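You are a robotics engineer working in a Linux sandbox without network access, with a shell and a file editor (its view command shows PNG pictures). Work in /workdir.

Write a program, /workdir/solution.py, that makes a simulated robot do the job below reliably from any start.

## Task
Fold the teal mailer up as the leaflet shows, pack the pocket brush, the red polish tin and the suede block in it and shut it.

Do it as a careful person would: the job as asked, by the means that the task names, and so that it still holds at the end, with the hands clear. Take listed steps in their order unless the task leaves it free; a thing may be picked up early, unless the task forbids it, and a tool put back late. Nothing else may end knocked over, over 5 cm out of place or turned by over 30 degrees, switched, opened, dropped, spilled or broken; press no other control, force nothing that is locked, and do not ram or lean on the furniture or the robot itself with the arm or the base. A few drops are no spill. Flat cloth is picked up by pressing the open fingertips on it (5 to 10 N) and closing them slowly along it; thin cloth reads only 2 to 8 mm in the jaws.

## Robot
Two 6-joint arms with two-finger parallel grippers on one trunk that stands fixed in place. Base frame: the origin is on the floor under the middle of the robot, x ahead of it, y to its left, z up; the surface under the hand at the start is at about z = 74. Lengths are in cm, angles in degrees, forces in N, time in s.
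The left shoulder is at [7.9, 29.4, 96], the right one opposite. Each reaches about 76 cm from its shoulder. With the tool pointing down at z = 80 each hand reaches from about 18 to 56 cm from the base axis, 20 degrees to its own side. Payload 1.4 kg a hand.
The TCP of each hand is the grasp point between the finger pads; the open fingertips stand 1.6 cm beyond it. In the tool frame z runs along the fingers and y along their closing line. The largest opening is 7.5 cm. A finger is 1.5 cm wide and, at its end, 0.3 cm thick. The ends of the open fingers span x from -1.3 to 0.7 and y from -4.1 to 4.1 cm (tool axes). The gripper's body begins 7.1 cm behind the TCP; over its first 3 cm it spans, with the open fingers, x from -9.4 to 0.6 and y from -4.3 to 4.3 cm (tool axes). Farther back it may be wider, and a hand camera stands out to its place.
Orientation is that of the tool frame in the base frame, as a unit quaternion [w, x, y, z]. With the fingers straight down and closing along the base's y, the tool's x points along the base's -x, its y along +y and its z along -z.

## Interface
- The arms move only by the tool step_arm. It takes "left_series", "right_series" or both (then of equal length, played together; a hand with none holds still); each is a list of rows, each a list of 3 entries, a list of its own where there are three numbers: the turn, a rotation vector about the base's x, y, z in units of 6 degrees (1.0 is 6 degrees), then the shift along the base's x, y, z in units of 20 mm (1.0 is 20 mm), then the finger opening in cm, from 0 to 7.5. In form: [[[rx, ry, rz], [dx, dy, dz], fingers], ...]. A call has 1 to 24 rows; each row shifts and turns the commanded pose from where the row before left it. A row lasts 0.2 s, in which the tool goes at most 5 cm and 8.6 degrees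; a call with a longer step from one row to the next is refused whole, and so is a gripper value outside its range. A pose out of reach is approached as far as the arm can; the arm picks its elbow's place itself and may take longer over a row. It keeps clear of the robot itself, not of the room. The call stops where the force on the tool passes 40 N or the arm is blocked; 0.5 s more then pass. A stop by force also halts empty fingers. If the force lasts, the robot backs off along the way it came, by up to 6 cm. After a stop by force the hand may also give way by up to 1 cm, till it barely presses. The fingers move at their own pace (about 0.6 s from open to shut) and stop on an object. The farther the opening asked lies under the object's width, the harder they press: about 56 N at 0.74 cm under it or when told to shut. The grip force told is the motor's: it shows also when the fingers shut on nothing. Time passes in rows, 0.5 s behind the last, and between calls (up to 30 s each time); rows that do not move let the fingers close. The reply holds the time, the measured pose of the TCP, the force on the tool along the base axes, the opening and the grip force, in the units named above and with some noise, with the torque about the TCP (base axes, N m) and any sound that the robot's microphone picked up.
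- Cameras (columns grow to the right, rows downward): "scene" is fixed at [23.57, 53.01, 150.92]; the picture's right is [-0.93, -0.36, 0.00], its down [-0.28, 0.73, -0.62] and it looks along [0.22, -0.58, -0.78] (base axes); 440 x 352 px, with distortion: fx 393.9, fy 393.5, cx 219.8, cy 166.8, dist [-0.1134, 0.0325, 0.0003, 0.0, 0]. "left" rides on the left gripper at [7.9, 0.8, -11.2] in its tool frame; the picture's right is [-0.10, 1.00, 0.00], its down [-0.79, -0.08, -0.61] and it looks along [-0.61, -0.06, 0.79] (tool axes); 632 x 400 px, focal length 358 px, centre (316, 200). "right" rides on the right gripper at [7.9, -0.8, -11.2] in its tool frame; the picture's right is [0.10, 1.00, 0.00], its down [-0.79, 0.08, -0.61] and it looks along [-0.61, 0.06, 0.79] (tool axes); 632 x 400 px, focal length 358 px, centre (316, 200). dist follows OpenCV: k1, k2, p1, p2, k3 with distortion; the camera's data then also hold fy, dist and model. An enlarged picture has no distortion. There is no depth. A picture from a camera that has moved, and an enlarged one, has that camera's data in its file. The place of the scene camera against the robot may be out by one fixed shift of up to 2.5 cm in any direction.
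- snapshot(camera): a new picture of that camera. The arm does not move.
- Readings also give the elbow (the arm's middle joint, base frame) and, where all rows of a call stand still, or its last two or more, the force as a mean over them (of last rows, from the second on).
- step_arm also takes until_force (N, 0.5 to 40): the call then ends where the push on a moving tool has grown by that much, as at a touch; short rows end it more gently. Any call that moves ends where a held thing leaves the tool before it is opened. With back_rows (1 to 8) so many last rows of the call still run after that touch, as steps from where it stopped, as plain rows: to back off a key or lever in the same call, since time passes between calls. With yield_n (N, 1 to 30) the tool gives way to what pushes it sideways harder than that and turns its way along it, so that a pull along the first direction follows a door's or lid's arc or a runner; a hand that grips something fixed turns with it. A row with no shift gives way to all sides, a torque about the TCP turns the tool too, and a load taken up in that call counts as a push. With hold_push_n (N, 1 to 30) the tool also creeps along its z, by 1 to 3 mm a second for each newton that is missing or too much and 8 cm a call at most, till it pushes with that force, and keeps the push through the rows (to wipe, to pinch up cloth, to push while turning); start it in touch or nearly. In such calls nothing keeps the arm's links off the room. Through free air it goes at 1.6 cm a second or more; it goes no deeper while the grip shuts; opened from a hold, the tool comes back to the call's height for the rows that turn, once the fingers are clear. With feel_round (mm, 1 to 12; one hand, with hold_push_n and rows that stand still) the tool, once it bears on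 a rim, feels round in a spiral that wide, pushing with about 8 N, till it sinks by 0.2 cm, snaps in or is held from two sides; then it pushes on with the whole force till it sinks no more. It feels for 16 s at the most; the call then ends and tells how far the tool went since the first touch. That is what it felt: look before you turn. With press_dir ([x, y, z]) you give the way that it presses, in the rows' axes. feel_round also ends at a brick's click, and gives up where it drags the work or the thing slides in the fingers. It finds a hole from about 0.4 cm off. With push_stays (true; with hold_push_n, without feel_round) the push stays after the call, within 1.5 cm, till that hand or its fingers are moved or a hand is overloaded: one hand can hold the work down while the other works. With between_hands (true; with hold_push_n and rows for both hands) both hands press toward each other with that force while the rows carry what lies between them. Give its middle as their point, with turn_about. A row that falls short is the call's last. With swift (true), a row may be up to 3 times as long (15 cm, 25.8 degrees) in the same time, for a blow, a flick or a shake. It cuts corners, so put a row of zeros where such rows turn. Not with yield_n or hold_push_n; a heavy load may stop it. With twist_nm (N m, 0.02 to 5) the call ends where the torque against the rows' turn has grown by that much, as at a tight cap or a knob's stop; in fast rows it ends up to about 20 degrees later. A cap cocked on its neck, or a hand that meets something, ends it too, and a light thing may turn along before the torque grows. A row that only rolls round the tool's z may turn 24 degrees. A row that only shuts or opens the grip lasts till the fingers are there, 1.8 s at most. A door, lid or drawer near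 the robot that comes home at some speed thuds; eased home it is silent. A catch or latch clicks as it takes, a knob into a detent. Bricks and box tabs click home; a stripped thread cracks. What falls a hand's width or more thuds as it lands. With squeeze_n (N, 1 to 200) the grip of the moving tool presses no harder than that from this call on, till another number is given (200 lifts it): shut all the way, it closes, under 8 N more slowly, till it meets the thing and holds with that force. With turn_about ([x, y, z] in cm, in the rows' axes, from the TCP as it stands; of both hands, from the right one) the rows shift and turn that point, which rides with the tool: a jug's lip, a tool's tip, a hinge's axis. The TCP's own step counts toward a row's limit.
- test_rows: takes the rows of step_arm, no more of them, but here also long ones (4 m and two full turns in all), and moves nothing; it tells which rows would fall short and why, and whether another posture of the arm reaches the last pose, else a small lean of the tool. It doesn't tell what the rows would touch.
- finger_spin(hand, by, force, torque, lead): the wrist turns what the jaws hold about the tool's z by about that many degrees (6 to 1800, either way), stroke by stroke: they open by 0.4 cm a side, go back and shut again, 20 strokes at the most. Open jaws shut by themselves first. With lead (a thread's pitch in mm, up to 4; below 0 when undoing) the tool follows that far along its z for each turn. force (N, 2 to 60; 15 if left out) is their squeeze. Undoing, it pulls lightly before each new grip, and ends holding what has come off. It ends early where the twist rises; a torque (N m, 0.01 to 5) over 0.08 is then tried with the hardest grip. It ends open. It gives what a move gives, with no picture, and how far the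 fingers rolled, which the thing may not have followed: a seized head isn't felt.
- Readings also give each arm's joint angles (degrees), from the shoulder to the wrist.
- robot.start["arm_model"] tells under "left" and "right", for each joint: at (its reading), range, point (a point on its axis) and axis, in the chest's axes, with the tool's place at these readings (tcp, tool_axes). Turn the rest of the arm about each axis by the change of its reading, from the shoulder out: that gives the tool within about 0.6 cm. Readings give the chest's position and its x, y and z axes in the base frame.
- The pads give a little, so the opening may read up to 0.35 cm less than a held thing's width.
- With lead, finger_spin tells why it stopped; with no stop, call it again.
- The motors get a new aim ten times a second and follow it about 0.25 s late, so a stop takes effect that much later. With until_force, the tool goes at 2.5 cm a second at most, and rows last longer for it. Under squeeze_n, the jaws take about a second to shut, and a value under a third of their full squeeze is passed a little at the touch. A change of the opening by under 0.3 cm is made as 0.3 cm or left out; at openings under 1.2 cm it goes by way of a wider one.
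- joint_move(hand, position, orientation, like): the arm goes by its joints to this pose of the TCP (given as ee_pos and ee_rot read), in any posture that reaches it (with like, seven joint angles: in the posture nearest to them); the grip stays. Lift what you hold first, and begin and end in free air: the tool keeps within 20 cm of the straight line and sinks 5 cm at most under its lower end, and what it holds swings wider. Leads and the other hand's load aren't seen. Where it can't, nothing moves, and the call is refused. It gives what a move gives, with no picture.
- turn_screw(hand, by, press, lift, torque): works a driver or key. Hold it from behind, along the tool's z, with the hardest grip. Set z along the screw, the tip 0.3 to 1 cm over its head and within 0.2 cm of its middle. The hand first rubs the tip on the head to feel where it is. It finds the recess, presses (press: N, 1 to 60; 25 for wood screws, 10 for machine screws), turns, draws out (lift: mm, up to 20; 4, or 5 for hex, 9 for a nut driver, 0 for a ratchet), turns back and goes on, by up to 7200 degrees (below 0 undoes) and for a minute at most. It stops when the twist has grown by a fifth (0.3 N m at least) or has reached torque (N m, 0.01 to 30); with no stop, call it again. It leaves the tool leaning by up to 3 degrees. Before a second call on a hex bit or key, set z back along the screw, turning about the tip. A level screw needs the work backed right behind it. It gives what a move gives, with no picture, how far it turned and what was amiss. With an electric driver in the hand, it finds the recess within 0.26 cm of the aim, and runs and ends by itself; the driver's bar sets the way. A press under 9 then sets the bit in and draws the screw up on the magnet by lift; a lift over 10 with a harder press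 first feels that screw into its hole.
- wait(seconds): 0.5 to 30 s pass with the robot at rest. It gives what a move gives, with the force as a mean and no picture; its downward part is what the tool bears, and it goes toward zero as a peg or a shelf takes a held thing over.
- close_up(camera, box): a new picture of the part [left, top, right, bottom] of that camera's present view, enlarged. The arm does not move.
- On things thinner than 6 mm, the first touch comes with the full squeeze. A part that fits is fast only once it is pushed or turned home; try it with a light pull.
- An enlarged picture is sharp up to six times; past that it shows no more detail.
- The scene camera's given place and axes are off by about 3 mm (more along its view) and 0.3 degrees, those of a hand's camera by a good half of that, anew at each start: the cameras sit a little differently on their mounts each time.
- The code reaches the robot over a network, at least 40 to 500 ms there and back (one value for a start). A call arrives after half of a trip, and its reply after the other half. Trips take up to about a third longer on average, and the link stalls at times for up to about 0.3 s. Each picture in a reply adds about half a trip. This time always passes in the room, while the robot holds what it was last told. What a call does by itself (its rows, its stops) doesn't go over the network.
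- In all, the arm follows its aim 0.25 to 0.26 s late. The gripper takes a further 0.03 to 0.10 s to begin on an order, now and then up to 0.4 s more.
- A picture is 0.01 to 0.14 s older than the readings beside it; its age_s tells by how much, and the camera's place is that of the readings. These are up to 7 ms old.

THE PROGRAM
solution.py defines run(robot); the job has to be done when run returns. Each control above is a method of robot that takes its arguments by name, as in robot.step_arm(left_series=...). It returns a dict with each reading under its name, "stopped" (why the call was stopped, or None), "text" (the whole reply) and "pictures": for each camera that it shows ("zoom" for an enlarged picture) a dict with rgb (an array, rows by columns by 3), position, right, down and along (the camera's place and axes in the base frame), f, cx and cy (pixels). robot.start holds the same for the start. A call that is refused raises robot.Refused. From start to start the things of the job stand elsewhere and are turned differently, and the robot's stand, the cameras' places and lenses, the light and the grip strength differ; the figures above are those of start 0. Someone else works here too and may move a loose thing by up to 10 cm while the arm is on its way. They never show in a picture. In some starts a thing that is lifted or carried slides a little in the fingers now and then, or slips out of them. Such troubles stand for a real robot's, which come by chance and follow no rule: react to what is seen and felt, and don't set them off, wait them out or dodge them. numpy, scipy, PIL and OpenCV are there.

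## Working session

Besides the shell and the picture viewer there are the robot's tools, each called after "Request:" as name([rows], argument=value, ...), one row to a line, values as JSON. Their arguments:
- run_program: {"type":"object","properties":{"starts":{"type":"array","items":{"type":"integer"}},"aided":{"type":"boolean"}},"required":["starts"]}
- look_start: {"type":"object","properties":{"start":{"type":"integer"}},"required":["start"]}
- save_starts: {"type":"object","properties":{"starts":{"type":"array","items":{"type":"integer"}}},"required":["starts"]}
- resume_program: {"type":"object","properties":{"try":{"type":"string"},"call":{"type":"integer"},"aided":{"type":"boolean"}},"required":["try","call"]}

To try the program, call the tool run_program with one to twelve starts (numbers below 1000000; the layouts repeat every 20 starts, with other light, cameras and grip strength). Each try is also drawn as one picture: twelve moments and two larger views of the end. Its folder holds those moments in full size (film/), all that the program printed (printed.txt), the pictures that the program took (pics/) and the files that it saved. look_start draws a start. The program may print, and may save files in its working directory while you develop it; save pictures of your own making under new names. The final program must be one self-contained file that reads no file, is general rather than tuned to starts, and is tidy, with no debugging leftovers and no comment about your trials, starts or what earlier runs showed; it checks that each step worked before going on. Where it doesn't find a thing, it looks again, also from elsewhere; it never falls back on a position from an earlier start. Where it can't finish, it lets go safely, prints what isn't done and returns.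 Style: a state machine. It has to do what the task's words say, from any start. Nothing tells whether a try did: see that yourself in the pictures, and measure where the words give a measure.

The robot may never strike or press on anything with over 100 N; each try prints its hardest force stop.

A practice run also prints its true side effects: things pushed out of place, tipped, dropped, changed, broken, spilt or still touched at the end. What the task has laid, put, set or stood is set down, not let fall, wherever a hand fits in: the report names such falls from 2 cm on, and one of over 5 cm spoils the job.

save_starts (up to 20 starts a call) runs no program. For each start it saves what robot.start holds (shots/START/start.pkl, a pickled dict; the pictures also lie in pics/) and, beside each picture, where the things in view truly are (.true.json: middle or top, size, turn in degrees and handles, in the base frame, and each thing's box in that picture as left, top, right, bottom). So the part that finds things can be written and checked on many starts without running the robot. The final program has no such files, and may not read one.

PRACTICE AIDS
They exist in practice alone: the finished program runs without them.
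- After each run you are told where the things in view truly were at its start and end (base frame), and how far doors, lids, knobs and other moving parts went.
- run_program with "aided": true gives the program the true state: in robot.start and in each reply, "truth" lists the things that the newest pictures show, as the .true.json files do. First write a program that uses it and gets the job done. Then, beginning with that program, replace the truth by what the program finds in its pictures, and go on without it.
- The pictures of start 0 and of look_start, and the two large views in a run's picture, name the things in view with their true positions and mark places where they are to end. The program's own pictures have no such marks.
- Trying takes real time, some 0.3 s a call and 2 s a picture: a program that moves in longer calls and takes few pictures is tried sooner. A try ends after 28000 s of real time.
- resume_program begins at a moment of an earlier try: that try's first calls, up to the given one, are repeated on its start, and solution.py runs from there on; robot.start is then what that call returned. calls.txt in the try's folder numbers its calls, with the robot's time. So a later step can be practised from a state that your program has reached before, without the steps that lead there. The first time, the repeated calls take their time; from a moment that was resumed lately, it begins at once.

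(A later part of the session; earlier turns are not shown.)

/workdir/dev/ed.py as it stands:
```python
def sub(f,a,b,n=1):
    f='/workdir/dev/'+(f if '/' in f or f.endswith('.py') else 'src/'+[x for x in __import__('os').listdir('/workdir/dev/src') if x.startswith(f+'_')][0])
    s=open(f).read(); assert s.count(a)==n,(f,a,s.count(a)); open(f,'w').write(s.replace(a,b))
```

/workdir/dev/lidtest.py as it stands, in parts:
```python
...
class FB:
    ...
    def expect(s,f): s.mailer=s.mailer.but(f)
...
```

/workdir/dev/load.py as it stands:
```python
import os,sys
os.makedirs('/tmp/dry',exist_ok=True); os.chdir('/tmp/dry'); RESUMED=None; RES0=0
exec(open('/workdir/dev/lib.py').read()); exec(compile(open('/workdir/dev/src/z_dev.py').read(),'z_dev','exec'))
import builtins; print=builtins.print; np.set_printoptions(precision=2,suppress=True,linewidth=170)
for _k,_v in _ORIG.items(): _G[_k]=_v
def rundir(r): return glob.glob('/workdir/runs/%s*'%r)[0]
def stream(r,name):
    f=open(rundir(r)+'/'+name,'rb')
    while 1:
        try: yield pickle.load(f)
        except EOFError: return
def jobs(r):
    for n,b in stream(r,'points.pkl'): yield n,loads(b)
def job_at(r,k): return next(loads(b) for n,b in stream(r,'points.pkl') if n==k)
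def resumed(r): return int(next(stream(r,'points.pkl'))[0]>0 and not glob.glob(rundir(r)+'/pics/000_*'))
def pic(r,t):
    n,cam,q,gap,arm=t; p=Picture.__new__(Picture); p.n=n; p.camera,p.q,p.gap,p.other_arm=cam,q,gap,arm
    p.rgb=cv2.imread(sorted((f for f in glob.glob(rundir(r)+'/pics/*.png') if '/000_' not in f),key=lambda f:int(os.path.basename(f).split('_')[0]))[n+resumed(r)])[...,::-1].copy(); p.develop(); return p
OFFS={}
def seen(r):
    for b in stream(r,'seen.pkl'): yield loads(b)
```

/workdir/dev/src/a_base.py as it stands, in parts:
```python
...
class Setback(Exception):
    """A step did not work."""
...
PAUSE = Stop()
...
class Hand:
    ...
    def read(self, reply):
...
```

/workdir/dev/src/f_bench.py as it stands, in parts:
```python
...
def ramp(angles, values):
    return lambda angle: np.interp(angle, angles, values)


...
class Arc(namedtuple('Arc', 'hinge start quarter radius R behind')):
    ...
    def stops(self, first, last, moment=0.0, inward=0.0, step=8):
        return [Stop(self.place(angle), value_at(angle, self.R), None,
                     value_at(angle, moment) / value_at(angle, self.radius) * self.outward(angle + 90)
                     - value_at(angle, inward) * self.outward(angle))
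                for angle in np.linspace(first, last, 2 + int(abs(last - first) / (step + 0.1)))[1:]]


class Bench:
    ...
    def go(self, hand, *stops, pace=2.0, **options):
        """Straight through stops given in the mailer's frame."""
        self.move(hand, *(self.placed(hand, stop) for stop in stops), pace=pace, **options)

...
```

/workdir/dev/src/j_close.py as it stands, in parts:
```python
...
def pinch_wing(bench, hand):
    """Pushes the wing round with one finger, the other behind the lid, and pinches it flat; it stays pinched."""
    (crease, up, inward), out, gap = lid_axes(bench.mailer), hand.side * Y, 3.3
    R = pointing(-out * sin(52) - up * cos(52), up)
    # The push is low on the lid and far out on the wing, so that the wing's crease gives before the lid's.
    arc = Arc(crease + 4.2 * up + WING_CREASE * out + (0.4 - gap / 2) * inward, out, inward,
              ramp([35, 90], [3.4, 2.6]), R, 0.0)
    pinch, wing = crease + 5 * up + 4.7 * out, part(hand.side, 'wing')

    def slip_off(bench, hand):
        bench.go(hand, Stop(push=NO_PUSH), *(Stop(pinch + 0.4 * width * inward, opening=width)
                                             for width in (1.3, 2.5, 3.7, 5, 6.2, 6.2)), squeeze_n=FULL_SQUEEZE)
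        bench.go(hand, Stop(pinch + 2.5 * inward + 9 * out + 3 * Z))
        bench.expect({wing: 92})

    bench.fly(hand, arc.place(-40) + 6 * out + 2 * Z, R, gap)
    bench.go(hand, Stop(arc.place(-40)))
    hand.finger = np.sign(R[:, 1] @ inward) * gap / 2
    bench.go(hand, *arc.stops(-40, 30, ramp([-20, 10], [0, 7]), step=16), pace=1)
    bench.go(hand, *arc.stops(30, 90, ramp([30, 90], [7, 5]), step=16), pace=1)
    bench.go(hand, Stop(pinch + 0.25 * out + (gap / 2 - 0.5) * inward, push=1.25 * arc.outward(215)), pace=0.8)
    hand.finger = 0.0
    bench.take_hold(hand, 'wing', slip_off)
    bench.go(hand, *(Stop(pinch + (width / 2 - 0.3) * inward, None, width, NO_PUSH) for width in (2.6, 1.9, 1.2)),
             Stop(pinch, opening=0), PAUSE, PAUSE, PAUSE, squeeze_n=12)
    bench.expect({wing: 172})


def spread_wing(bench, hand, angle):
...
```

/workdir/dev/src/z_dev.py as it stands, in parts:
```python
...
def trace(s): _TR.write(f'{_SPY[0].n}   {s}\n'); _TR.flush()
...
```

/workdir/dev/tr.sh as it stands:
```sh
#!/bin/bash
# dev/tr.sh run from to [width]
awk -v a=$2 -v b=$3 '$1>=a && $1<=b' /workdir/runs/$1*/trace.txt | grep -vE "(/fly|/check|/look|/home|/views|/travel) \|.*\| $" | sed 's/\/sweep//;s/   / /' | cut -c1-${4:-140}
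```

```bash
cd /workdir && python3 - <<'P'
exec(open('/workdir/dev/ed.py').read())
sub('j','''ramp([35, 90], [3.4, 2.6]), R, 0.0)''','''ramp([0, 28, 55, 90], [3.3, 3.75, 3.25, 2.6]), R, 0.0)''')
sub('j','''    bench.go(hand, *arc.stops(-40, 30, ramp([-20, 10], [0, 7]), step=16), pace=1)
    bench.go(hand, *arc.stops(30, 90, ramp([30, 90], [7, 5]), step=16), pace=1)
''','''    bench.go(hand, *arc.stops(-40, 90, ramp([-20, 10, 30, 90], [0, 8, 8, 5]), step=13), pace=1)
''')
sub('j','''PAUSE, PAUSE, PAUSE, squeeze_n=12)
    bench.expect({wing: 172})''','''PAUSE, PAUSE, PAUSE, squeeze_n=12)
    if hand.gap < 0.3:
        raise Setback(f'the {wing} is not between the fingers')
    bench.expect({wing: 172})''')
P
cat dev/src/e_find.py | sed -n 1,220p; dev/tr.sh 082_start1 360 395 170
```

```text
# ---------------------------------------------------------------- finding the blank, calibrating the arms

BLANK_SPREADS = {'x': 4.0, 'y': 4.0, 'z': 2.0, 'heading': 8.0, 'roll': 4.0, 'pitch': 4.0}
ERROR_SPREADS = np.array([1, 1, 1, 3, 3, 3, 1, 0.3, 0.3, 0.5, 0.5, 0.5, 0.15, 0.15, 0.15])
SIGHTING_SLACK = np.array([0.1, 0.1, 0.08, 0.15, 0.15, 0.15])

# How the flat blank seemed to lie (values as in BLANK_SPREADS) to a camera believed to be at eye and axes.
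Sighting = namedtuple('Sighting', 'camera q eye axes values weights')


def flat_fit(picture, blank):
    """The blank as this one picture shows it, with the information on its pose, or None."""
    blank = aligned(picture, aligned(picture, blank, (-9, -6, -3, 0, 3, 6, 9)), (0,))
    blank, information = refined([picture], blank, BLANK_SPREADS, (24, 16, 10, 6, 4, 3))
    length, share = match([picture], blank)
    return (blank, information) if length > 25 and share > 0.75 else None


def find_blank(pictures):
    """The flat blank, wherever it lies in the pictures, or None."""
    def largest_patch(picture):
        _, _, sizes, middles = cv2.connectedComponentsWithStats(np.uint8(picture.teal))
        return max(zip(sizes[1:, cv2.CC_STAT_AREA], map(tuple, middles[1:])), default=(0, (0, 0)))

    found = []
    for picture in sorted(pictures, key=largest_patch)[-4:]:
        x, y, _ = picture.ground(np.array(largest_patch(picture)[1]))
        guesses = [Mailer({'x': x - 4 * cos(heading), 'y': y - 4 * sin(heading), 'heading': heading})
                   for heading in range(0, 360, 30)]
        for turns in ((-10, 0, 10), (-5, 0, 5), (-5, 0, 5)):
            guesses = [aligned(picture, guess, turns) for guess in guesses]
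        for guess in sorted(guesses, key=lambda guess: agreement(picture, guess))[-3:]:
            fit = flat_fit(picture, guess)
            if fit:
                found.append((match([picture], fit[0])[0], {name: fit[0][name] for name in ('x', 'y', 'heading')}))
    return Mailer(max(found, key=lambda entry: entry[0])[1]) if found else None


def sightings(pictures, blank):
    found = []
    for picture in pictures:
        fit = flat_fit(picture, blank)
        if fit:
            spread = np.linalg.inv(fit[1]) + np.diag(SIGHTING_SLACK ** 2)
            found.append(Sighting(picture.camera, picture.q, picture.eye, picture.axes,
                                  np.array([fit[0][name] for name in BLANK_SPREADS]),
                                  np.linalg.inv(np.linalg.cholesky(spread))))
    return found


def calibrate(hands, series):
    """Sets the hands' errors from series of sightings, each of the blank lying still.

    Returns the blank of the last series and the share of its sightings that agree.
    """
    def miss(sighting, errors, blank):
        eye, axes = sighting.camera.pose_at(sighting.q, errors)
        carry = sighting.axes @ axes.T
        place = sighting.eye + carry @ (np.array([*blank[:2], TABLE]) - eye) - TABLE * Z
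        R = carry @ turn(blank[2] * Z)
        roll, pitch = np.degrees([-R[1, 2], R[0, 2]])
        off = np.array([*place, bearing((turn([-roll, -pitch, 0]) @ R)[:, 0]), roll, pitch]) - sighting.values
        off[3] = wrapped(off[3])
        return sighting.weights @ off

    def misses(values):
        errors = dict(zip(hands, values[:30].reshape(2, 15)))
        return np.array([miss(sighting, errors[sighting.camera.hand], blank)
                         for group, blank in zip(series, values[30:].reshape(-1, 3)) for sighting in group])

    values = np.concatenate([hand.errors for hand in hands] + [group[0].values[[0, 1, 3]] for group in series])
    trust = 1.0
    for _ in range(4):
        values = least_squares(lambda v: np.append(misses(v) * trust, v[:30] / np.tile(ERROR_SPREADS, 2)), values,
                               method='lm', ftol=1e-3).x
        sizes = np.linalg.norm(misses(values), axis=1, keepdims=True)
        trust = 1 / np.sqrt(1 + (sizes / 4) ** 2)
    for hand, errors in zip(hands, values[:30].reshape(2, 15)):
        hand.errors = errors
    return Mailer(dict(zip(('x', 'y', 'heading'), values[-3:]))), (sizes[-len(series[-1]):] < 6).mean()


# ---------------------------------------------------------------- the things to pack, and the table

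def closed(mask):
    return cv2.morphologyEx(np.uint8(mask), cv2.MORPH_CLOSE, np.ones((7, 7)))


def covered_share(row_sums, pixels):
    """Mean of an image within the hull of the pixels, from the image's running sums along its rows."""
    corners = hull(pixels)
    steps = np.roll(corners, -1, axis=0) - corners
    rows = corners[:, 1].min() + np.ptp(corners[:, 1]) * np.linspace(0.02, 0.98, 25)
    shares = (rows[:, None] - corners[:, 1]) / (steps[:, 1] + 1e-6)
    crossings = np.where(abs(shares - 0.5) <= 0.501, corners[:, 0] + shares * steps[:, 0], np.nan)
    left, right = np.nanmin(crossings, axis=1), np.nanmax(crossings, axis=1)
    before, after = (map_coordinates(row_sums, [rows + 1, x + 0.5], order=1, mode='nearest') for x in (left, right))
    return (after - before).sum() / (right - left).sum()


class Thing:
    """A thing to pack. Its own x runs along its length; its place is its middle."""

    def __init__(self, name, size, rounding, colour, coloured_size, top_share=(1, 1)):
        self.name, self.size, self.colour = name, np.array(size), colour
        self.round = size[0] == size[1]
        self.corners = np.array([(np.sign(cos(angle)) * (size[0] / 2 - rounding) + rounding * cos(angle),
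                                  np.sign(sin(angle)) * (size[1] / 2 - rounding) + rounding * sin(angle), z)
                                 for angle in np.arange(7.5, 360, 15) for z in (-size[2] / 2, size[2] / 2)])
        self.corners[1::2, :2] *= top_share
        self.coloured = self.corners * coloured_size / size + (size[2] - coloured_size[2]) / 2 * Z
        self.surface = np.vstack([self.corners, self.corners[::3] * [0.4, 1, 1]])
        self.pose = None

    def lying(self, x, y, heading, height=0.0):
        return np.array([x, y, TABLE + height + self.size[2] / 2]), turn(heading * Z)

    def points(self, pose=None):
        place, R = pose or self.pose
        return place + self.surface @ R.T

    def shows_in(self, pictures, mailer):
        return np.mean([self.judge(picture, mailer)(self.pose) for picture in pictures]) > 0.3

    def judge(self, picture, mailer=None, place=None):
        """A function that tells how much of the thing the picture confirms at a pose (1 is all of it)."""
        hidden = picture.screened(mailer, self.pose[0] if place is None else place) if mailer else picture.hidden
        masks = closed(getattr(picture, self.colour)), closed(~(picture.wood | picture.teal | picture.hidden))
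        sums = [np.pad(np.cumsum((2.0 * mask - 1) * ~hidden, axis=1), ((1, 1), (1, 0))) for mask in masks]

        def score(pose):
            return np.mean([covered_share(row_sums, picture.pixels(pose[0] + points @ pose[1].T))
                            for row_sums, points in zip(sums, (self.coloured, self.corners))])
        return score

    def fitted(self, judges, pose, shifts, axis):
        """The best score and pose near this one, shifted along the given directions and turned about the axis."""
        def varied(amounts):
            return pose[0] + amounts[1:] @ np.array(shifts), turn(15 * amounts[0] * axis) @ pose[1]

        def cost(amounts):
            return 0.002 * amounts @ amounts - sum(judge(varied(amounts)) for judge in judges)

        count = len(shifts) + 1
        best = minimize(cost, np.zeros(count), method='Nelder-Mead', options={
            'initial_simplex': 0.6 * np.eye(count + 1, count, -1), 'xatol': 0.02, 'fatol': 1e-3})
        return -best.fun, varied(best.x)

    def spotted(self, picture, judge):
        """Poses on the table at which the picture clearly shows the thing."""
        patches = cv2.morphologyEx(np.uint8(getattr(picture, self.colour)), cv2.MORPH_OPEN, np.ones((3, 3)))
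        _, labels, sizes, middles = cv2.connectedComponentsWithStats(closed(patches))
        for label in np.nonzero(sizes[1:, cv2.CC_STAT_AREA] > 60)[0] + 1:
            place = picture.ground(middles[label], 0.7 * self.size[2])
            area = sizes[label, cv2.CC_STAT_AREA] * ((place - picture.eye) @ picture.axes[:, 2]
                                                     / picture.camera.focal) ** 2
            if not (0.15 < area / self.size[:2].prod() < 2.5 and 12 < place[0] < 85 and abs(place[1]) < 65):
                continue
            guess = max((self.lying(*place[:2], heading) for heading in range(0, 180, 15)), key=judge)
            score, pose = self.fitted([judge], guess, (X, Y), Z)
            if score > 0.45 and self.stands_out(picture, pose):
                yield pose

    def stands_out(self, picture, pose):
        """Whether it is mostly table or card that shows round the pose."""
        corners = hull(picture.pixels(pose[0] + (self.corners * (1 + 2.4 / self.size)) @ pose[1].T))
        ring = np.vstack([np.linspace(a, b, int(np.linalg.norm(b - a)) + 1)
                          for a, b in zip(corners, np.roll(corners, -1, axis=0))])
        return sampled(picture.wood | picture.teal, ring).sum() > 0.7 * sampled(~picture.hidden, ring).sum()

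    def find(self, pictures, table):
        """The thing's pose on the table, or None where the pictures do not show it."""
        judges = [self.judge(picture) for picture in pictures]
        poses = [pose for picture, judge in zip(pictures, judges) for pose in self.spotted(picture, judge)
                 if table.margin(pose[0][None]) > 0]
        if not poses:
            return None
        pose = max(poses, key=lambda pose: sum(max(judge(pose), -0.3) for judge in judges))
        clear = [judge for judge in judges if judge(pose) > 0.3]
        return self.fitted(clear, pose, (X, Y), Z)[1]


def things_to_pack():
    return [Thing('pocket brush', (8.0, 2.8, 2.0), 0.9, 'dark', (8.0, 2.8, 2.0), (0.84, 0.62)),
            Thing('red polish tin', (5.4, 5.4, 1.8), 2.7, 'red', (5.4, 5.4, 0.7)),
            Thing('suede block', (6.2, 2.4, 1.8), 0.2, 'yellow', (4.0, 2.4, 1.8))]


class Table:
    """Where the table's top is known to be bare but for loose things, in cells of a centimetre."""

    CORNER, CELLS = np.array([0, -80]), (100, 160)

    def __init__(self, pictures, mailer):
        cells = np.dstack([*(np.indices(self.CELLS) + self.CORNER[:, None, None]), np.full(self.CELLS, TABLE)])
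        wood, seen = np.zeros((2, *self.CELLS))
        for picture in pictures:
            pixels, ahead = picture.pixels(cells), (cells - picture.eye) @ picture.axes[:, 2] > 5
            wood += sampled(picture.wood, pixels) & ahead
            seen += sampled(~picture.hidden, pixels) & ahead
        bare = np.uint8(wood > 0.35 * seen)
        for outline in mailer.outlines():
            fill(bare, (outline[:, :2] - self.CORNER)[:, ::-1])
        bare = ~grown(~grown(cv2.medianBlur(bare, 3), 5), 5)
        walls = np.where(abs(cells[..., 1]) < 43, ~bare & (cells[..., 0] > 50), distance_transform_edt(~bare) > 10)
        self.to_edge = distance_transform_edt(bare) - 0.5
        self.to_walls = distance_transform_edt(~walls) - distance_transform_edt(walls)

    def look_up(self, distances, points):
        return map_coordinates(distances, (points[:, :2] - self.CORNER).T, order=1, mode='nearest')

    def margin(self, points):
        """How far the points lie within the bare top."""
        return self.look_up(self.to_edge, points).min()

    def room(self, balls):
        """Room to whatever stands behind or beside the bare top, such as the leaflet. Takes bare points too."""
        return (self.look_up(self.to_walls, balls) - (balls[:, 3] if balls.shape[1] > 3 else 0)).min()
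361  saw views_into_box:6 [43.6 -0.1 0 ] d[0 -0.1 0 ] LT=90(95) LI=90(84) RT=90(94) m45/0.94 0.0s
364  saw views_into_box:6 [43.6 0 0.2] d[0 0 0.2] LT=90(95) RT=90(94) RI=90(85) m48/0.94 0.0s
364  saw views_into_box:14 [43.6 -0.1 0.1] d[0 -0.1 0.1] LT=90(95) RT=90(94) RI=90(85) m92/0.93 0.0s
364  inspect_box brush[43.5 4.8 -4.6]*d[-0.2 -0.1 -3.6] tin[44.5 -0.7 59.2]*d[0.1 0 0 ] block[68.8 -20.1 161.1]d[0.5 -0.1 -13.9]
365 view:3/views |r e[-0.3 0.2 0 ] F[0 0 1] g7.5 | leaflet[84.8 -3.1 87.3 -1 0 ]
366  locate brush[43.5 4.8 -4.6]*d[-0.2 -0.1 -3.6] tin[44.5 -0.7 59.2]*d[0.1 0 0 ] block[69.2 -20 -5.1]d[0.9 0 -0.1]
366  pick suede block right cost 0.9 lean 41 out 175 open 5.2
368 SETBACK the suede block has been moved ['pack_things', 'pack', 'pick_up']
368 STATE pack_things t=758 upset
369 clear_hands:11 |l e[-0.3 0.1 0 ] F[0 0 2] g7.5 | 
370 clear_hands:12/back_off |l e[-0.2 0.1 -0.3] F[0 0 4] g7.5 | 
372 clear_hands:11 |r e[-0.2 0 -0.1] F[0 0 0] g5.2 | 
373 clear_hands:12/back_off |r e[0 0 -0.1] F[-2 0 3] g5.2 | 
378  saw recover:7/check [43.7 -0.1 0 ] d[0.1 -0.1 0 ] LT=90(95) RT=90(94) RI=90(85) m148/0.88 0.0s
381  saw views_into_box:6 [43.5 -0.1 -0.1] d[-0.1 -0.1 -0.1] LT=90(95) LI=90(84) RT=90(94) m42/0.88 0.0s
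384  saw views_into_box:6 [43.7 0 0.2] d[0.1 0 0.2] LT=90(95) RT=90(94) RI=90(85) m49/0.91 0.0s
384  saw views_into_box:14 [43.6 -0.1 0 ] d[0 -0.1 0 ] LT=90(95) RT=90(94) RI=90(85) m90/0.89 0.0s
384  inspect_box brush[43.5 4.7 -4.6]*d[-0.2 -0.2 -3.6] tin[44.5 -0.8 59.4]*d[0.1 -0.1 0 ] block[69.2 -20 -5.1]d[0.9 0 -0.1]
386  locate brush[43.5 4.7 -4.6]*d[-0.2 -0.2 -3.6] tin[44.5 -0.8 59.4]*d[0.1 -0.1 0 ] block[69.1 -20.2 -5.2]d[0.8 -0.2 -0.2]
386  pick suede block right cost 0.9 lean 41 out 175 open 5.2
388 SETBACK the suede block has been moved ['pack_things', 'pack', 'pick_up']
388 STATE pack_things t=794 upset
389 clear_hands:11 |r e[-0.1 0 0.1] F[0 0 1] g5.2 | 
390 clear_hands:12/back_off |r e[0.1 -0.1 -0.2] F[-3 0 3] g5.2 | 
395  saw recover:7/check [43.7 -0.2 0 ] d[0.1 -0.2 0 ] LT=90(95) RT=90(94) RI=90(85) m148/0.88 0.1s
363  saw lock_side_walls:20/check [43.1 -0.2 -0.4] d[0.3 -0.7 -0.4] LT=90(96) LI=90(85) RT=90(95) RI=90(84) m124/0.91 0.1s
363 STATE fold_ears t=711 
363 STATE lock_side_walls t=711 
363 STATE pack_things t=711 
364 slip_off:1 |l e[-0.1 -0.2 0.1] F[0 0 -0] g2.5 | 
368  saw views_into_box:6 [43.1 -0.4 -0.6] d[0.3 -0.8 -0.6] LT=90(94) LI=90(85) RT=90(95) m39/0.90 0.0s
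371  saw views_into_box:6 [43 -0.1 -0.2] d[0.2 -0.5 -0.2] LT=90(94) RT=90(95) RI=90(84) m47/0.93 0.0s
371  saw views_into_box:14 [43 -0.3 -0.3] d[0.2 -0.7 -0.3] LT=90(94) RT=90(95) RI=90(84) m87/0.93 0.0s
371  inspect_box brush[60.2 29.6 -17.2]d[0.8 -0.5 11.8] tin[60.9 -32.7 -11 ]d[-0.1 -0.7 0 ] block[61.7 -22.1 86 ]d[0 -1.7 24 ]
373  locate brush[60.1 29.4 149.7]d[0.7 -0.7 -1.3] tin[60.9 -32.7 -11 ]d[-0.1 -0.7 0 ] block[61.7 -22.1 86 ]d[0 -1.7 24 ]
373  pick pocket brush left cost 0.5 lean 38 out 150 open 5.6
376 pick_up:10 |l e[0 -0.3 -0.1] F[2 0 -2] g5.6 | 
377 pick_up:11 |l e[-0.1 -0.1 -0.2] F[1 0 -2] g5.6 | 
378 pick_up:12 |l e[0.2 -0.1 -0.1] F[0 0 -1] g2.7 | brush[59.6 30.3 75 -30 0 ]
379 pick_up:17 |l e[0 0.1 -0.4] F[-3 0 4] g2.7 | brush[58.1 31 78.8 -30 0 ]
380 pack:12/fly |l e[0.1 0 -0.3] F[-3 0 6] g2.7 | brush[40.5 17.4 79.5 0 0 ]
382  saw pack:13/look [43.1 -0.2 -0.2] d[0.3 -0.6 -0.2] LT=90(94) LI=90(85) m58/0.81 0.1s
383 pack:15 |l e[0.1 0.1 -0.4] F[-3 1 4] g2.7 | brush[40.5 12.5 81.7 0 0 ]
384 pack:16 |l e[0 0.1 -0.2] F[-1 0 2] g2.7 | brush[41.2 5.2 81.9 0 10 ]
386  saw pack:19 [43 -0.3 -0.3] d[0.2 -0.7 -0.3] LT=90(94) LI=90(85) RT=90(95) m49/0.87 0.0s
387 pack:32 |l e[0 -0.1 0.1] F[2 0 -5] g2.7 | brush[43.7 4.6 75.5 0 10 ]
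388 let_go:5 |l e[-0.1 -0.1 0.1] F[2 0 -4] g3.6 | brush[43.7 4.6 75.2 0 0 ]
389 let_go:6 |l e[0.1 0.1 -0.4] F[-1 0 1] g3.6 | brush[43.7 4.8 75.2 -1 0 ]
390 pack:36 |l e[0.1 -0.2 -0.2] F[0 0 0] g3.6 | 
390 STATE pack_things t=760 
393  saw views_into_box:6 [43.2 -0.1 -0.8] d[0.3 -0.5 0.2] LT=90(94) LI=90(85) RT=90(95) m39/0.91 0.0s
360 pick_up:10 |l e[-0.3 -0.1 -0.2] F[1 0 -2] g5.6 | 
361 pick_up:11 |l e[-0.3 -0.2 -0.2] F[2 0 -3] g5.6 | 
362 pick_up:12 |l e[0 -0.2 -0.1] F[2 0 -2] g2.7 | 
363 pick_up:17 |l e[-0.2 -0.1 -0.1] F[-4 0 6] g2.7 | brush[45 37.6 79.2 181 0 ]
364 pack:12/fly |l e[-0.2 -0.1 -0.1] F[1 0 -0] g2.7 | brush[42.2 16.2 79.7 180 0 ]
366  saw pack:13/look [43.1 0.8 361.1] d[-1.4 1.2 0.1] LT=90(96) LI=90(84) RT=90(94) m66/0.79 0.2s
367 pack:15 |l e[-0.3 0 -0.2] F[0 0 0] g2.7 | brush[42.1 11.6 81.9 181 0 ]
368 pack:16 |l e[-0.2 -0.1 -0.2] F[-1 0 2] g2.7 | brush[43.1 4.2 81.9 180 10 ]
370  saw pack:19 [43.2 0.7 361 ] d[-1.3 1.1 0 ] LT=90(96) LI=90(84) RT=90(94) RI=90(85) m58/0.85 0.0s
371 pack:32 |l e[-0.3 0 0.2] F[3 0 -5] g2.7 | brush[45.2 4 75.4 180 10 ]
372 let_go:5 |l e[-0.3 0 0.2] F[3 0 -5] g3.6 | brush[45.3 4.1 75.2 180 0 ]
373 let_go:6 |l e[-0.1 -0.1 -0.3] F[0 0 -0] g3.6 | 
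374 pack:36 |l e[0 -0.2 -0.1] F[-1 0 1] g3.6 | 
374 STATE pack_things t=690 
377  saw views_into_box:6 [43.2 0.5 361 ] d[-1.4 0.9 0 ] LT=90(96) LI=90(84) RT=90(94) m58/0.89 0.0s
380  saw views_into_box:6 [43.2 0.5 361.3] d[-1.4 0.9 0.3] LT=90(96) RT=90(94) RI=90(85) m50/0.89 0.0s
380  saw views_into_box:14 [43.2 0.5 361.3] d[-1.4 0.9 0.3] LT=90(96) RT=90(94) RI=90(85) m107/0.86 0.0s
380  inspect_box brush[43.7 5.2 0.4]*d[-1.6 1.1 0.4] tin[60 -30.7 1.5]d[-0.8 1.3 0 ] block[45.2 -37 -0.6]d[-0.8 0.8 0.4]
382  locate brush[43.7 5.2 0.4]*d[-1.6 1.1 0.4] tin[59.8 -31.1 1.3]d[-1 0.9 0 ] block[45.2 -37 -0.6]d[-0.8 0.8 0.4]
382  pick red polish tin right cost 0.7 lean 38 out 121 open 7.5
385 pick_up:10 |r e[-0.1 0 0 ] F[0 0 -1] g7.5 | 
386 pick_up:11 |r e[-0.2 0.1 0.1] F[1 0 -2] g7.5 | 
387 pick_up:12 |r e[0.3 0.1 0.1] F[0 0 -1] g5.2 | tin[61.2 -31.7 74.9 198 0 ]
388 pick_up:17 |r e[-0.6 0.1 -0.6] F[-1 1 3] g5.2 | tin[59.6 -30.8 78.3 198 2 ]
389 pack:12/fly |r e[-0.2 0 0 ] F[0 0 1] g5.2 | tin[42.4 -17.3 79.6 258 1 ]
391  saw pack:13/look [42.8 0 360.8] d[-1.8 0.4 -0.2] RT=90(94) RI=90(85) m58/0.72 0.2s
392 pack:15 |r e[-0.3 -0.1 -0.1] F[-2 -1 5] g5.2 | tin[41.7 -12.7 81.8 258 0 ]
393 pack:16 |r e[-0.3 -0.1 -0.3] F[-1 0 2] g5.2 | tin[42.5 -1.4 81.4 258 1 ]
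395  saw pack:19 [42.7 0.1 360.7] d[-1.9 0.5 -0.3] LT=90(96) LI=90(84) RT=90(94) RI=90(85) m40/0.72 0.1s
361  saw pack:13/look [43.3 0.5 -0.1] d[0.5 -0.2 -0.1]  m40/0.83 0.2s
362 pack:15 |l e[-0.2 0.1 -0.5] F[-4 1 4] g2.7 | brush[40.4 12.8 81.7 181 0 ]
363 pack:16 |l e[-0.4 0.3 -0.5] F[-2 0 3] g2.7 | brush[41.1 5.7 81.7 181 10 ]
365  saw pack:19 [43.4 0.3 -0.2] d[0.6 -0.4 -0.2]  m32/0.94 0.0s
366 pack:32 |l e[-0.3 0.2 0.2] F[2 0 -3] g2.7 | M[43.1 0.7 0.1 0 0 ] brush[43.3 5.2 75.5 180 10 ]
367 let_go:5 |l e[-0.3 0.2 0.3] F[3 0 -5] g3.6 | brush[43.4 5.3 75.2 180 0 ]
368 let_go:6 |l e[-0.2 0.2 -0.3] F[-1 0 1] g3.6 | 
369 pack:36 |l e[-0.1 0.1 -0.2] F[-2 0 3] g3.6 | 
369 STATE pack_things t=710 
372  saw views_into_box:6 [43.6 0.4 -0.9] d[0.5 -0.3 0.1]  m42/0.88 0.0s
375  saw views_into_box:6 [43.6 0.3 -0.5] d[0.5 -0.4 0.5]  m50/0.79 0.2s
375  saw views_into_box:14 [43.6 0.3 -0.7] d[0.5 -0.4 0.3]  m94/0.83 0.2s
375  inspect_box brush[43.8 5.2 -0.6]*d[0.4 -0.1 -0.6] tin[35.8 -40.1 0.7]d[0.4 -0.4 0 ] block[61.2 -21.9 -179.6]d[0.1 -0.6 -0.6]
377  locate brush[43.8 5.2 -0.6]*d[0.4 -0.1 -0.6] tin[35.8 -40.4 1.2]d[0.4 -0.7 0 ] block[61.2 -21.9 -179.6]d[0.1 -0.6 -0.6]
377  pick red polish tin right cost 0.7 lean 38 out 101 open 7.5
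380 pick_up:10 |r e[0 -0.1 -0.2] F[1 -2 -5] g7.5 | 
381 pick_up:11 |r e[-0.1 -0.1 -0.1] F[2 -2 -7] g7.5 | 
382 pick_up:12 |r e[0 -0.1 -0.2] F[1 -1 -4] g5.2 | tin[35.7 -39.6 74.9 269 0 ]
383 pick_up:17 |r e[0.2 0 -0.1] F[-1 2 4] g5.2 | tin[35.4 -38.3 79.2 269 0 ]
384 pack:12/fly |r e[-0.7 -0.3 -0.6] F[1 1 -2] g5.2 | tin[40.3 -16.4 79.1 -13 1 ]
386  saw pack:13/look [43.4 0 -0.7] d[0.3 -0.7 0.3]  m46/0.85 0.1s
387 pack:15 |r e[0.1 -0.2 -0.4] F[-3 0 4] g5.2 | tin[40.9 -11.6 81.7 -13 0 ]
388 pack:16 |r e[0 0 -0.4] F[-1 0 2] g5.2 | tin[41.7 0.1 81.4 -13 0 ]
390  saw pack:19 [43.4 0 -0.8] d[0.3 -0.7 0.2]  m36/0.91 0.0s
391 pack:32 |r e[-0.3 -0.6 -0.7] F[1 1 -1] g5.2 | tin[44.1 -0.3 75.2 -13 1 ]
392 let_go:5 |r e[-0.3 -0.6 -0.7] F[1 1 -1] g6.1 | 
393 let_go:6 |r e[0.1 -0.2 -0.3] F[-1 0 2] g6.1 | 
394 pack:36 |r e[0.2 -0.1 -0.1] F[-2 -1 4] g6.1 | 
394 STATE pack_things t=758 
```

```bash
cd /workdir && cat dev/src/d_sight.py; sed -n 75,140p dev/src/b_mailer.py
```

```text
# ---------------------------------------------------------------- pictures

WOOD_COLOUR = np.array([1.25, 1.0, 0.66])
# From the hand's place: the corners of a finger and of the gripper's body, and the top of an open fingertip.
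FINGER_CORNERS = [np.array(corners) for corners in (
    [(0.6, 0, 0), (0.6, 0.3, 0), (0.6, 1.0, -3.6), (0.6, 0, -3.6), (-0.6, 0, 0), (-4.0, 0, -3.6)],
    [(0.6, 1.0, -3.6), (0.6, 2.4, -7), (0.6, 2.0, -9), (0.6, 0, -9), (0.6, 0, -3.6), (-4.0, 0, -3.6), (-7, 0, -7)])]
BODY_CORNERS = np.array([(x, y, z) for x, z in ((0.6, -7.8), (0.6, -12)) for y in (-5.6, 5.6)])
TIP_MARKS = np.array([(0.55, -3.93, 0), (0.55, 3.93, 0)])


def shot_axes(shot):
    return Rotation.from_matrix(np.column_stack([shot['right'], shot['down'], shot['along']])).as_matrix()


def fill(canvas, pixels):
    cv2.fillPoly(canvas, [np.int32(np.round(np.clip(pixels, -4000, 4000) * 16))], 1, shift=4)


def hull(pixels):
    return cv2.convexHull(np.float32(pixels))[:, 0]


def grown(mask, by):
    return cv2.dilate(np.uint8(mask), cv2.getStructuringElement(cv2.MORPH_ELLIPSE, (2 * by + 1,) * 2)) > 0


def sampled(image, pixels, order=0):
    return map_coordinates(image, [pixels[..., 1], pixels[..., 0]], order=order, cval=0)


class Camera:
    """The camera on a hand: its mount, its lens and its colour cast."""

    def __init__(self, hand, shot):
        tcp, R = hand.reading
        self.hand = hand
        self.mount = R.T @ (shot['position'] - tcp) - FINGERTIP
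        self.axes = R.T @ shot_axes(shot)
        self.focal, self.centre = shot['f'], np.array([shot['cx'], shot['cy']]) - 0.5
        self.shift, self.gains = np.zeros(3), np.ones(3)

    def pixels(self, points):
        """Where points given in the camera's own axes show."""
        return points[..., :2] / np.maximum(points[..., 2:], 1.0) * self.focal + self.centre

    def own_pixels(self, points, shift=None):
        """Where points that ride with the hand show."""
        return self.pixels((points - self.mount - (self.shift if shift is None else shift)) @ self.axes)

    def pose_at(self, q, errors=None):
        errors = self.hand.errors if errors is None else errors
        place, R = self.hand.pose_at(q, errors)
        return place + R @ (self.mount + self.shift), R @ turn(errors[12:]) @ self.axes

    def adjust(self, pictures):
        """Takes the colour cast from the table, and the mount's true place from the open fingertips."""
        wood = []
        for picture in pictures:
            pixels = picture.pixels(np.array([(x, y, TABLE) for x in range(30, 56) for y in range(-36, 37)], float))
            colours = np.column_stack([sampled(picture.rgb[..., i], pixels) for i in range(3)]).astype(float)
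            wood.append(colours[(colours[:, 0] > np.maximum(colours[:, 1], 70)) & ~sampled(picture.hidden, pixels)])
        wood = np.vstack(wood)
        if len(wood):
            self.gains = WOOD_COLOUR / np.median(wood / np.maximum(wood[:, 1:2], 1), axis=0)
        green = np.float32(np.percentile([picture.rgb[..., 1] for picture in pictures], 80, axis=0))
        tips = np.array([find_tip(green, pixel) for pixel in self.own_pixels(TIP_MARKS, np.zeros(3))])
        if np.isfinite(tips).all():
            self.shift = least_squares(lambda shift: (self.own_pixels(TIP_MARKS, shift) - tips).ravel(), np.zeros(3)).x


def find_tip(green, expected):
    """The pixel at the top of the dark fingertip that stands up near the expected one."""
    left, top = np.int32(expected) - 24
    patch = cv2.resize(green[top:top + 54, left:left + 48], None, fx=4, fy=4, interpolation=cv2.INTER_CUBIC)
    dark, light = np.percentile(patch[-30:], 12), np.median(patch[:40])
    _, labels = cv2.connectedComponents(np.uint8(patch < (dark + light) / 2))
    rows, columns = np.nonzero(labels == np.bincount(labels[-1], minlength=2)[1:].argmax() + 1)
    if light < 1.5 * dark + 10 or len(rows) < 500 or rows[12] < 4:
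        return np.nan, np.nan
    return left + (columns[rows < rows[12] + 24].mean() + 0.5) / 4 - 0.5, top + rows[12] / 4 - 0.5


class Picture:
    """A picture of a hand's camera, sorted by colours."""

    def __init__(self, camera, shot, gap, other_arm):
        R = shot_axes(shot) @ camera.axes.T
        q = arm_joints(camera.hand.side, shot['position'] - R @ (camera.mount + FINGERTIP), R)
        self.camera, self.q = camera, camera.hand.q if q is None else q
        self.rgb, self.gap, self.other_arm = np.uint8(shot['rgb']), gap, other_arm
        self.develop()

    def develop(self):
        """Works the picture out with what is now known of its camera."""
        self.eye, self.axes = self.camera.pose_at(self.q)
        gripper, self.hidden = self.robot_masks()
        red, green, blue = cv2.split(cv2.GaussianBlur(np.float32(self.rgb * self.camera.gains), (0, 0), 0.7))
        cool, warm = (green - red) / (green + red + 12), (red - blue) / (red + blue + 12)
        light = (red + green + blue) / 3
        woody = (abs(cv2.blur(cool, (3, 3)) + 0.115) < 0.039) & (abs(cv2.blur(warm, (3, 3)) - 0.31) < 0.095)
        usual = np.percentile(light[woody & ~self.hidden], 65) if (woody & ~self.hidden).mean() > 0.02 else 130
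        around = cv2.morphologyEx(np.minimum(light, np.float32(usual)), cv2.MORPH_CLOSE, np.ones((75, 75)))
        self.teal = (cool > 0.12) & ~gripper
        self.wood = woody & (light > 0.52 * around) & (light > 0.35 * usual) & ~self.hidden
        self.red = (cool < -0.27) & (light > 0.2 * usual) & ~self.hidden
        self.yellow = (warm > 0.5) & (cool > -0.22) & (light > 0.27 * usual) & ~self.hidden
        self.dark = (light < 0.68 * usual) & ~(self.wood | self.teal | self.red | self.yellow | self.hidden)
        self.backdrop = (cool < 0.08) & (light > 0.45 * usual) & ~self.hidden
        self.tealness = (green - red) / np.float32(usual)
        self.evidence = cv2.resize(np.float32(self.teal) - self.backdrop, None, fx=0.5, fy=0.5,
                                   interpolation=cv2.INTER_AREA)

    def robot_masks(self):
        """Where the picture's own gripper shows, and where that or the other arm does."""
        gripper, arm = np.zeros((2, *self.rgb.shape[:2]), np.uint8)
        fill(gripper, hull(self.camera.own_pixels(BODY_CORNERS)))
        for corners, side in itertools.product(FINGER_CORNERS, (1, -1)):
            fill(gripper, hull(self.camera.own_pixels((corners + self.gap / 2 * Y) * [1, side, 1])))
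        centres = (self.other_arm[:, :3] - self.eye) @ self.axes
        for centre, radius in zip(centres, self.other_arm[:, 3]):
            if centre[2] > radius + 2:
                size = self.camera.focal * (radius + 0.5) * np.linalg.norm(centre) / centre[2] ** 2
                cv2.circle(arm, np.int32(self.camera.pixels(centre)).tolist(), int(size), 1, -1)
        return gripper > 0, grown(gripper, 4) | (arm > 0)

    def pixels(self, points):
        return self.camera.pixels((points - self.eye) @ self.axes)

    def screened(self, mailer, place):
        """Where the robot, or card that stands before this place, hides what lies there."""
        canvas = np.uint8(self.hidden)
        for outline, R, shift in zip(mailer.outlines(), mailer.turns, mailer.shifts):
            if ((self.eye - shift) @ R[:, 2]) * ((place - shift) @ R[:, 2]) < 0:
                fill(canvas, self.pixels(outline))
        return canvas > 0

    def ground(self, pixel, height=0.0):
        """The place at this height over the table that shows at the pixel."""
        ray = self.axes @ np.append((pixel - self.camera.centre) / self.camera.focal, 1)
        return self.eye + ray * (TABLE + height - self.eye[2]) / min(ray[2], -0.05)


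# ---------------------------------------------------------------- following the mailer

def silhouette(picture, mailer, shape, scale, border=(0, 0)):
    canvas = np.zeros(shape, np.uint8)
    for outline in mailer.outlines():
        fill(canvas, (picture.pixels(outline) + 0.5) * scale - 0.5 + border)
    return canvas


def aligned(picture, mailer, turns):
    """The mailer shifted, and turned by one of the turns, so that it best covers the picture's teal."""
    evidence = cv2.resize(picture.evidence, None, fx=0.5, fy=0.5, interpolation=cv2.INTER_AREA)
    border = np.array([60, 45])
    rows, columns = np.indices(2 * border[::-1] + 1)
    farness = np.hypot(columns - border[0], rows - border[1])
    options = []
    for twist in turns:
        turned = mailer.moved({'heading': twist})
        cover = silhouette(picture, turned, evidence.shape + 2 * border[::-1], 0.25, border)
        scores = cv2.matchTemplate(np.float32(cover), evidence, cv2.TM_CCORR) - farness
        row, column = np.unravel_index(scores.argmax(), scores.shape)
        options.append((scores.max() - abs(wrapped(twist)) / 10, twist, 4 * (border - [column, row])))
    _, twist, shift = max(options, key=lambda option: option[0])
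    middle = mailer.points().mean(axis=0)
    step = picture.ground(picture.pixels(middle) + shift, middle[2] - TABLE) - middle
    return mailer.moved({'x': step[0], 'y': step[1], 'heading': twist})


class Edges:
    """The mailer's edges that a picture should show, each with the nearest one that it does show."""

    def __init__(self, picture, mailer, reach):
        rays = picture.eye - mailer.points(EDGE_PANEL, EDGE_PLACE)
        facing = (rays * mailer.turns[EDGE_PANEL, :, 2]).sum(axis=1) / np.linalg.norm(rays, axis=1)
        before = mailer.first_hit(picture.eye, mailer.points(EDGE_PANEL, EDGE_PLACE - 0.15 * EDGE_OUT))
        beyond = mailer.first_hit(picture.eye, mailer.points(EDGE_PANEL, EDGE_PLACE + 0.4 * EDGE_OUT))
        keep = (abs(facing) > 0.12) & (before > -0.1) & (abs(beyond) > 0.15) & (rays @ picture.axes[:, 2] < -5)
        self.picture, self.panel, out = picture, EDGE_PANEL[keep], EDGE_OUT[keep]
        self.place = EDGE_PLACE[keep] + np.sign(facing[keep, None]) * CARD / 2 * Z
        self.outline = np.isinf(beyond[keep])

        pixels, ahead, outward = (picture.pixels(mailer.points(self.panel, self.place + 0.05 * step))
                                  for step in (0, np.cross(Z, out), out))
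        across = (ahead - pixels)[:, ::-1] * [1, -1]
        across *= np.sign((across * (outward - pixels)).sum(axis=1, keepdims=True))
        self.across = across / (np.linalg.norm(across, axis=1, keepdims=True) + 1e-9)

        steps = np.arange(-reach - 4, reach + 5)
        line = pixels[:, None] + steps[:, None] * self.across[:, None]
        tealness, teal, backdrop = (sampled(picture.tealness, line, 1), sampled(picture.teal, line),
                                    sampled(picture.backdrop, line))
        fall = np.pad(tealness[:, :-2] - tealness[:, 2:], ((0, 0), (1, 1)))
        fall = np.where(self.outline[:, None], fall, abs(fall))
        plausible = teal[:, 1:-7] & np.where(self.outline[:, None], backdrop[:, 8:], teal[:, 8:])
        peaks = plausible & (fall[:, 4:-4] >= fall[:, 3:-5]) & (fall[:, 4:-4] >= fall[:, 5:-3])
        best = (np.where(peaks, fall[:, 4:-4], 0) / (1 + (steps[4:-4] / reach) ** 2)).argmax(axis=1)
        index = np.arange(len(best))
        low, top, high = (fall[index, best + k] for k in (3, 4, 5))
        self.offset = best - reach + np.clip(0.5 * (low - high) / (low - 2 * top + high - 1e-9), -0.5, 0.5)
        self.target = pixels + self.offset[:, None] * self.across
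        self.strength = np.where(peaks[index, best], top, 0)
        self.found = self.strength > 0.04
        known = teal | backdrop
        self.in_view = known[:, reach - 1] & known[:, reach + 9]

    def misses(self, mailer):
        """By how many pixels each edge of this mailer misses the one found for it."""
        return ((self.picture.pixels(mailer.points(self.panel, self.place)) - self.target) * self.across).sum(axis=1)


def refined(pictures, mailer, spreads, reaches):
    """Fits the values named in spreads to the pictures' edges. Returns the mailer and the information on them."""
    prior = np.diag(1 / np.array(list(spreads.values())) ** 2)
    start, information = mailer, prior
    for reach in reaches:
        edges = [Edges(picture, mailer, reach) for picture in pictures]
        trust = np.concatenate([edge.found * np.where(edge.outline, 1, 0.4 * (reach < 8)) for edge in edges])
        misses, *nudged = (np.concatenate([edge.misses(option) for edge in edges])
                           for option in [mailer] + [mailer.moved({name: 0.01}) for name in spreads])
        slopes, scale = (np.array(nudged) - misses).T / 0.01, max(0.8, reach / 4)
        gone, step = np.array([mailer[name] - start[name] for name in spreads]), np.zeros(len(spreads))
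        for _ in range(6):
            weights = trust / (1 + ((misses + slopes @ step) / scale) ** 2) / (2 * scale) ** 2
            information = slopes.T @ (slopes * weights[:, None]) + prior
            step = -np.linalg.solve(information, slopes.T @ (weights * misses) + prior @ gone)
        mailer = mailer.moved(dict(zip(spreads, step)))
    return mailer, information


def match(pictures, mailer):
    """Length of the mailer's outline that the pictures confirm, and its share of what they could."""
    edges = [Edges(picture, mailer, 3) for picture in pictures]
    confirmed = sum((edge.outline & edge.found & (abs(edge.offset) < 2.5)).sum() for edge in edges)
    expected = sum((edge.outline & edge.in_view).sum() for edge in edges)
    return confirmed * EDGE_SPACING, confirmed / max(expected, confirmed, 1)


def agreement(picture, mailer):
    """How well the mailer explains the picture, in square centimetres."""
    per_cm = picture.camera.focal / 2 / np.linalg.norm(mailer.place - picture.eye)
    covered = (silhouette(picture, mailer, picture.evidence.shape, 0.5) * picture.evidence).sum() / per_cm ** 2
    edges = Edges(picture, mailer, 3)
    return covered + 0.6 * EDGE_SPACING * ((np.minimum(edges.strength / 0.12, 1) - 0.4) * edges.in_view).sum()


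def tracked(pictures, mailer, ranges, loose):
    """The mailer fitted to the pictures.

    The creases in ranges may stand anywhere within theirs; the loose ones may be a little off.
    """
    spreads = {'x': 1.0, 'y': 1.0, 'heading': 3.0, **dict.fromkeys(loose, 2.5), **dict.fromkeys(ranges, 5.0)}
    mailer, _ = refined(pictures, mailer, spreads, (20, 12, 7))
    for _ in range(2 if ranges else 0):
        for name, (low, high) in ranges.items():
            options = [mailer] + [mailer.but({name: angle}) for angle in np.arange(low, high + 1, 5.0)]
            mailer = max(options, key=lambda option: sum(agreement(picture, option) for picture in pictures))
        mailer, _ = refined(pictures, mailer, spreads, (10, 6))
    return refined(pictures, mailer, spreads, (4, 3))[0]
    return [np.concatenate(pair) for pair in zip(zip(*samples), outline_samples(spacing))]


def blank_map():
    """Index of the panel at each millimetre of the flat blank, which lies in the map's middle."""
    panels = np.full((600, 600), -1, np.int16)
    for index, (*_, outline) in enumerate(PANELS.values()):
        cv2.fillPoly(panels, [np.int32(np.round(np.array(outline)[:, ::-1] * 10 + 300))], index)
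    return panels


CARD_PANEL, CARD_PLACE = face_samples(1.25)
EDGE_SPACING = 0.5
EDGE_PANEL, EDGE_PLACE, EDGE_OUT = outline_samples(EDGE_SPACING)
CORNER_PANEL = np.array([index for index, (*_, outline) in enumerate(PANELS.values()) for _ in outline])
CORNER_PLACE = np.array([(x, y, 0) for *_, outline in PANELS.values() for x, y in outline])
BLANK_MAP = blank_map()


class Mailer:
    """Where the mailer lies (x, y, heading) and how far each of its creases is folded."""

    def __init__(self, values):
        self.values = values
        self.place = np.array([self['x'], self['y'], TABLE + self['z']])
        self.axes = turn([self['roll'], self['pitch'], 0]) @ turn(self['heading'] * Z)
        turns, shifts = (np.array(column) for column in zip(*panel_frames(values).values()))
        self.turns, self.shifts = self.axes @ turns, self.place + shifts @ self.axes.T

    def __getitem__(self, name):
        return self.values.get(name, 0.0)

    def but(self, changes):
        return Mailer({**self.values, **changes})

    def moved(self, steps):
        return self.but({name: self[name] + step for name, step in steps.items()})

    def at(self, place):
        """A place in the mailer's frame, in the base frame."""
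        return self.place + self.axes @ place

    def own(self, places):
        """Places in the base frame, in the mailer's frame."""
        return (places - self.place) @ self.axes

    def points(self, panel=CARD_PANEL, place=CARD_PLACE):
        """Where points of the flat blank now are."""
        return np.einsum('nij,nj->ni', self.turns[panel], place) + self.shifts[panel]

    def raised_points(self):
        points = self.points()
        return points[points[:, 2] > TABLE + 0.6]

    def first_hit(self, eye, points):
        """How far behind each point the ray from the eye through it first meets card."""
        origin = np.einsum('jki,jk->ji', self.turns, eye - self.shifts)[:, None]
        rays = (points - eye) @ self.turns
        share = -origin[..., 2] / (rays[..., 2] + 1e-9)
        cells = np.clip((origin + share[..., None] * rays) * 10 + 300.5, 0, 599).astype(int)
        hit = (BLANK_MAP[cells[..., 0], cells[..., 1]] == np.arange(len(PANELS))[:, None]) & (share > 0)
        return (np.where(hit, share, np.inf).min(axis=0) - 1) * np.linalg.norm(points - eye, axis=1)

    def outlines(self):
        corners = self.points(CORNER_PANEL, CORNER_PLACE)
        return [corners[CORNER_PANEL == index] for index in range(len(PANELS))]
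```

```bash
cd /workdir && cat > dev/tr.sh <<'P'
#!/bin/bash
# dev/tr.sh run from to [width]
d=/workdir/runs/$1; [ -d $d ] || d=$(ls -d $d* | head -1)
awk -v a=$2 -v b=$3 '$1>=a && $1<=b' $d/trace.txt | grep -vE "(/fly|/check|/look|/home|/views|/travel) \|.*\| $" | sed 's/\/sweep//;s/   / /' | cut -c1-${4:-140}
P
sed -i "s|def rundir(r): return glob.glob('/workdir/runs/%s\*'%r)\[0\]|def rundir(r): return sorted(glob.glob('/workdir/runs/%s*'%r))[0]|" dev/load.py; grep -n "def rundir" dev/load.py; ls runs/082_start1/pics | grep png | sort -n | tail -32 | tr '\n' ' '; grep -E "^ *36[5-8]" runs/082_start1/calls.txt | cut -c1-100; cat dev/v.sh dev/mont.py | head -30
```

```text
6:def rundir(r): return sorted(glob.glob('/workdir/runs/%s*'%r))[0]
391_right.png 398_left.png 401_left.png 402_right.png 409_left.png 413_right.png 415_right.png 417_right.png 425_right.png 427_right.png 430_left.png 433_right.png 436_right.png 438_right.png 443_right.png 445_right.png 448_left.png 451_right.png 453_right.png 455_right.png 464_right.png 466_right.png 469_left.png 472_right.png 474_right.png 476_right.png 481_right.png 483_right.png 487_left.png 490_right.png 492_right.png 494_right.png 365 756.4 s step_arm
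366 756.6 s snapshot
367 758.3 s step_arm
368 758.5 s snapshot
#!/bin/bash
# v.sh cols scale : log + montage of last run
cd /workdir; R=$(ls -d runs/* | tail -1); cut -c1-${W:-230} $R/log.txt; P=$(ls $R/pics/*.png | grep -v /000_); [ -n "$P" ] && python3 dev/mont.py view/a.png ${1:-3} ${2:-1} $P; true
import sys,glob
from PIL import Image, ImageDraw
# usage: mont.py out cols scale files...
out,cols,sc=sys.argv[1],int(sys.argv[2]),float(sys.argv[3]); fs=sys.argv[4:]
ims=[Image.open(f).convert('RGB') for f in fs]
ims=[i.resize((int(i.width*sc),int(i.height*sc)),Image.LANCZOS) for i in ims]
w=max(i.width for i in ims);h=max(i.height for i in ims)
W=Image.new('RGB',(w*min(cols,len(ims)),h*((len(ims)+cols-1)//cols)))
D=ImageDraw.Draw(W)
for k,(i,f) in enumerate(zip(ims,fs)):
    W.paste(i,((k%cols)*w,(k//cols)*h)); D.text(((k%cols)*w+3,(k//cols)*h+3),f.split('/')[-1][:-4],fill=(255,255,0))
W.save(out)
```

```bash
cd /workdir && ls runs/082_start1/pics | grep png | sort -n | grep -E "^3[5-8]" | tr '\n' ' '; python3 dev/mont.py view/a.png 2 1 $(ls runs/082_start1/pics/*.png | grep -E "/(36[0-9])_" | tail -2)
```

```text
351_left.png 353_left.png 357_left.png 360_right.png 362_left.png 364_left.png 372_right.png 375_right.png 376_left.png 383_left.png 386_right.png 388_right.png 
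```

View /workdir/view/a.png

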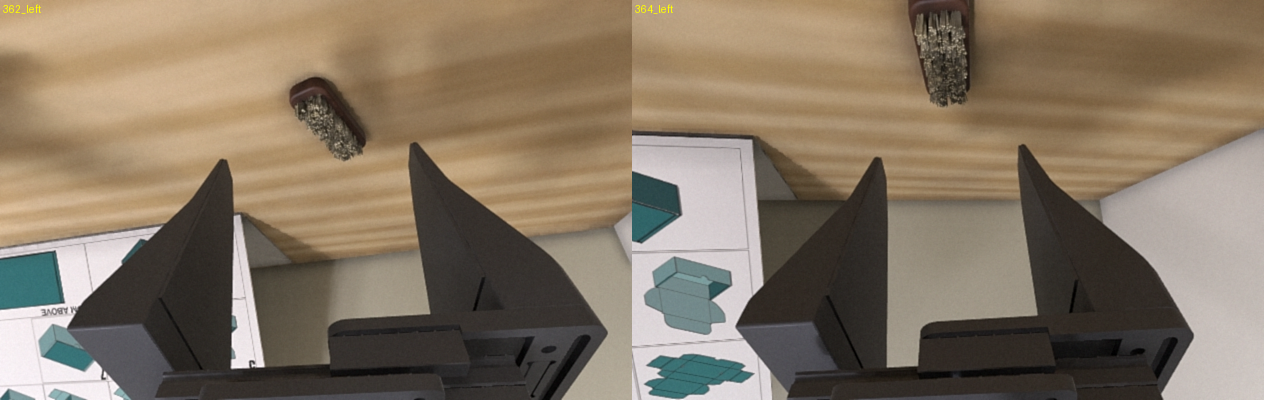

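```bash
cd /workdir && python3 dev/mont.py view/a.png 2 1 runs/082_start1/pics/492_right.png runs/082_start1/pics/494_right.png
```

```text
(no output)
```

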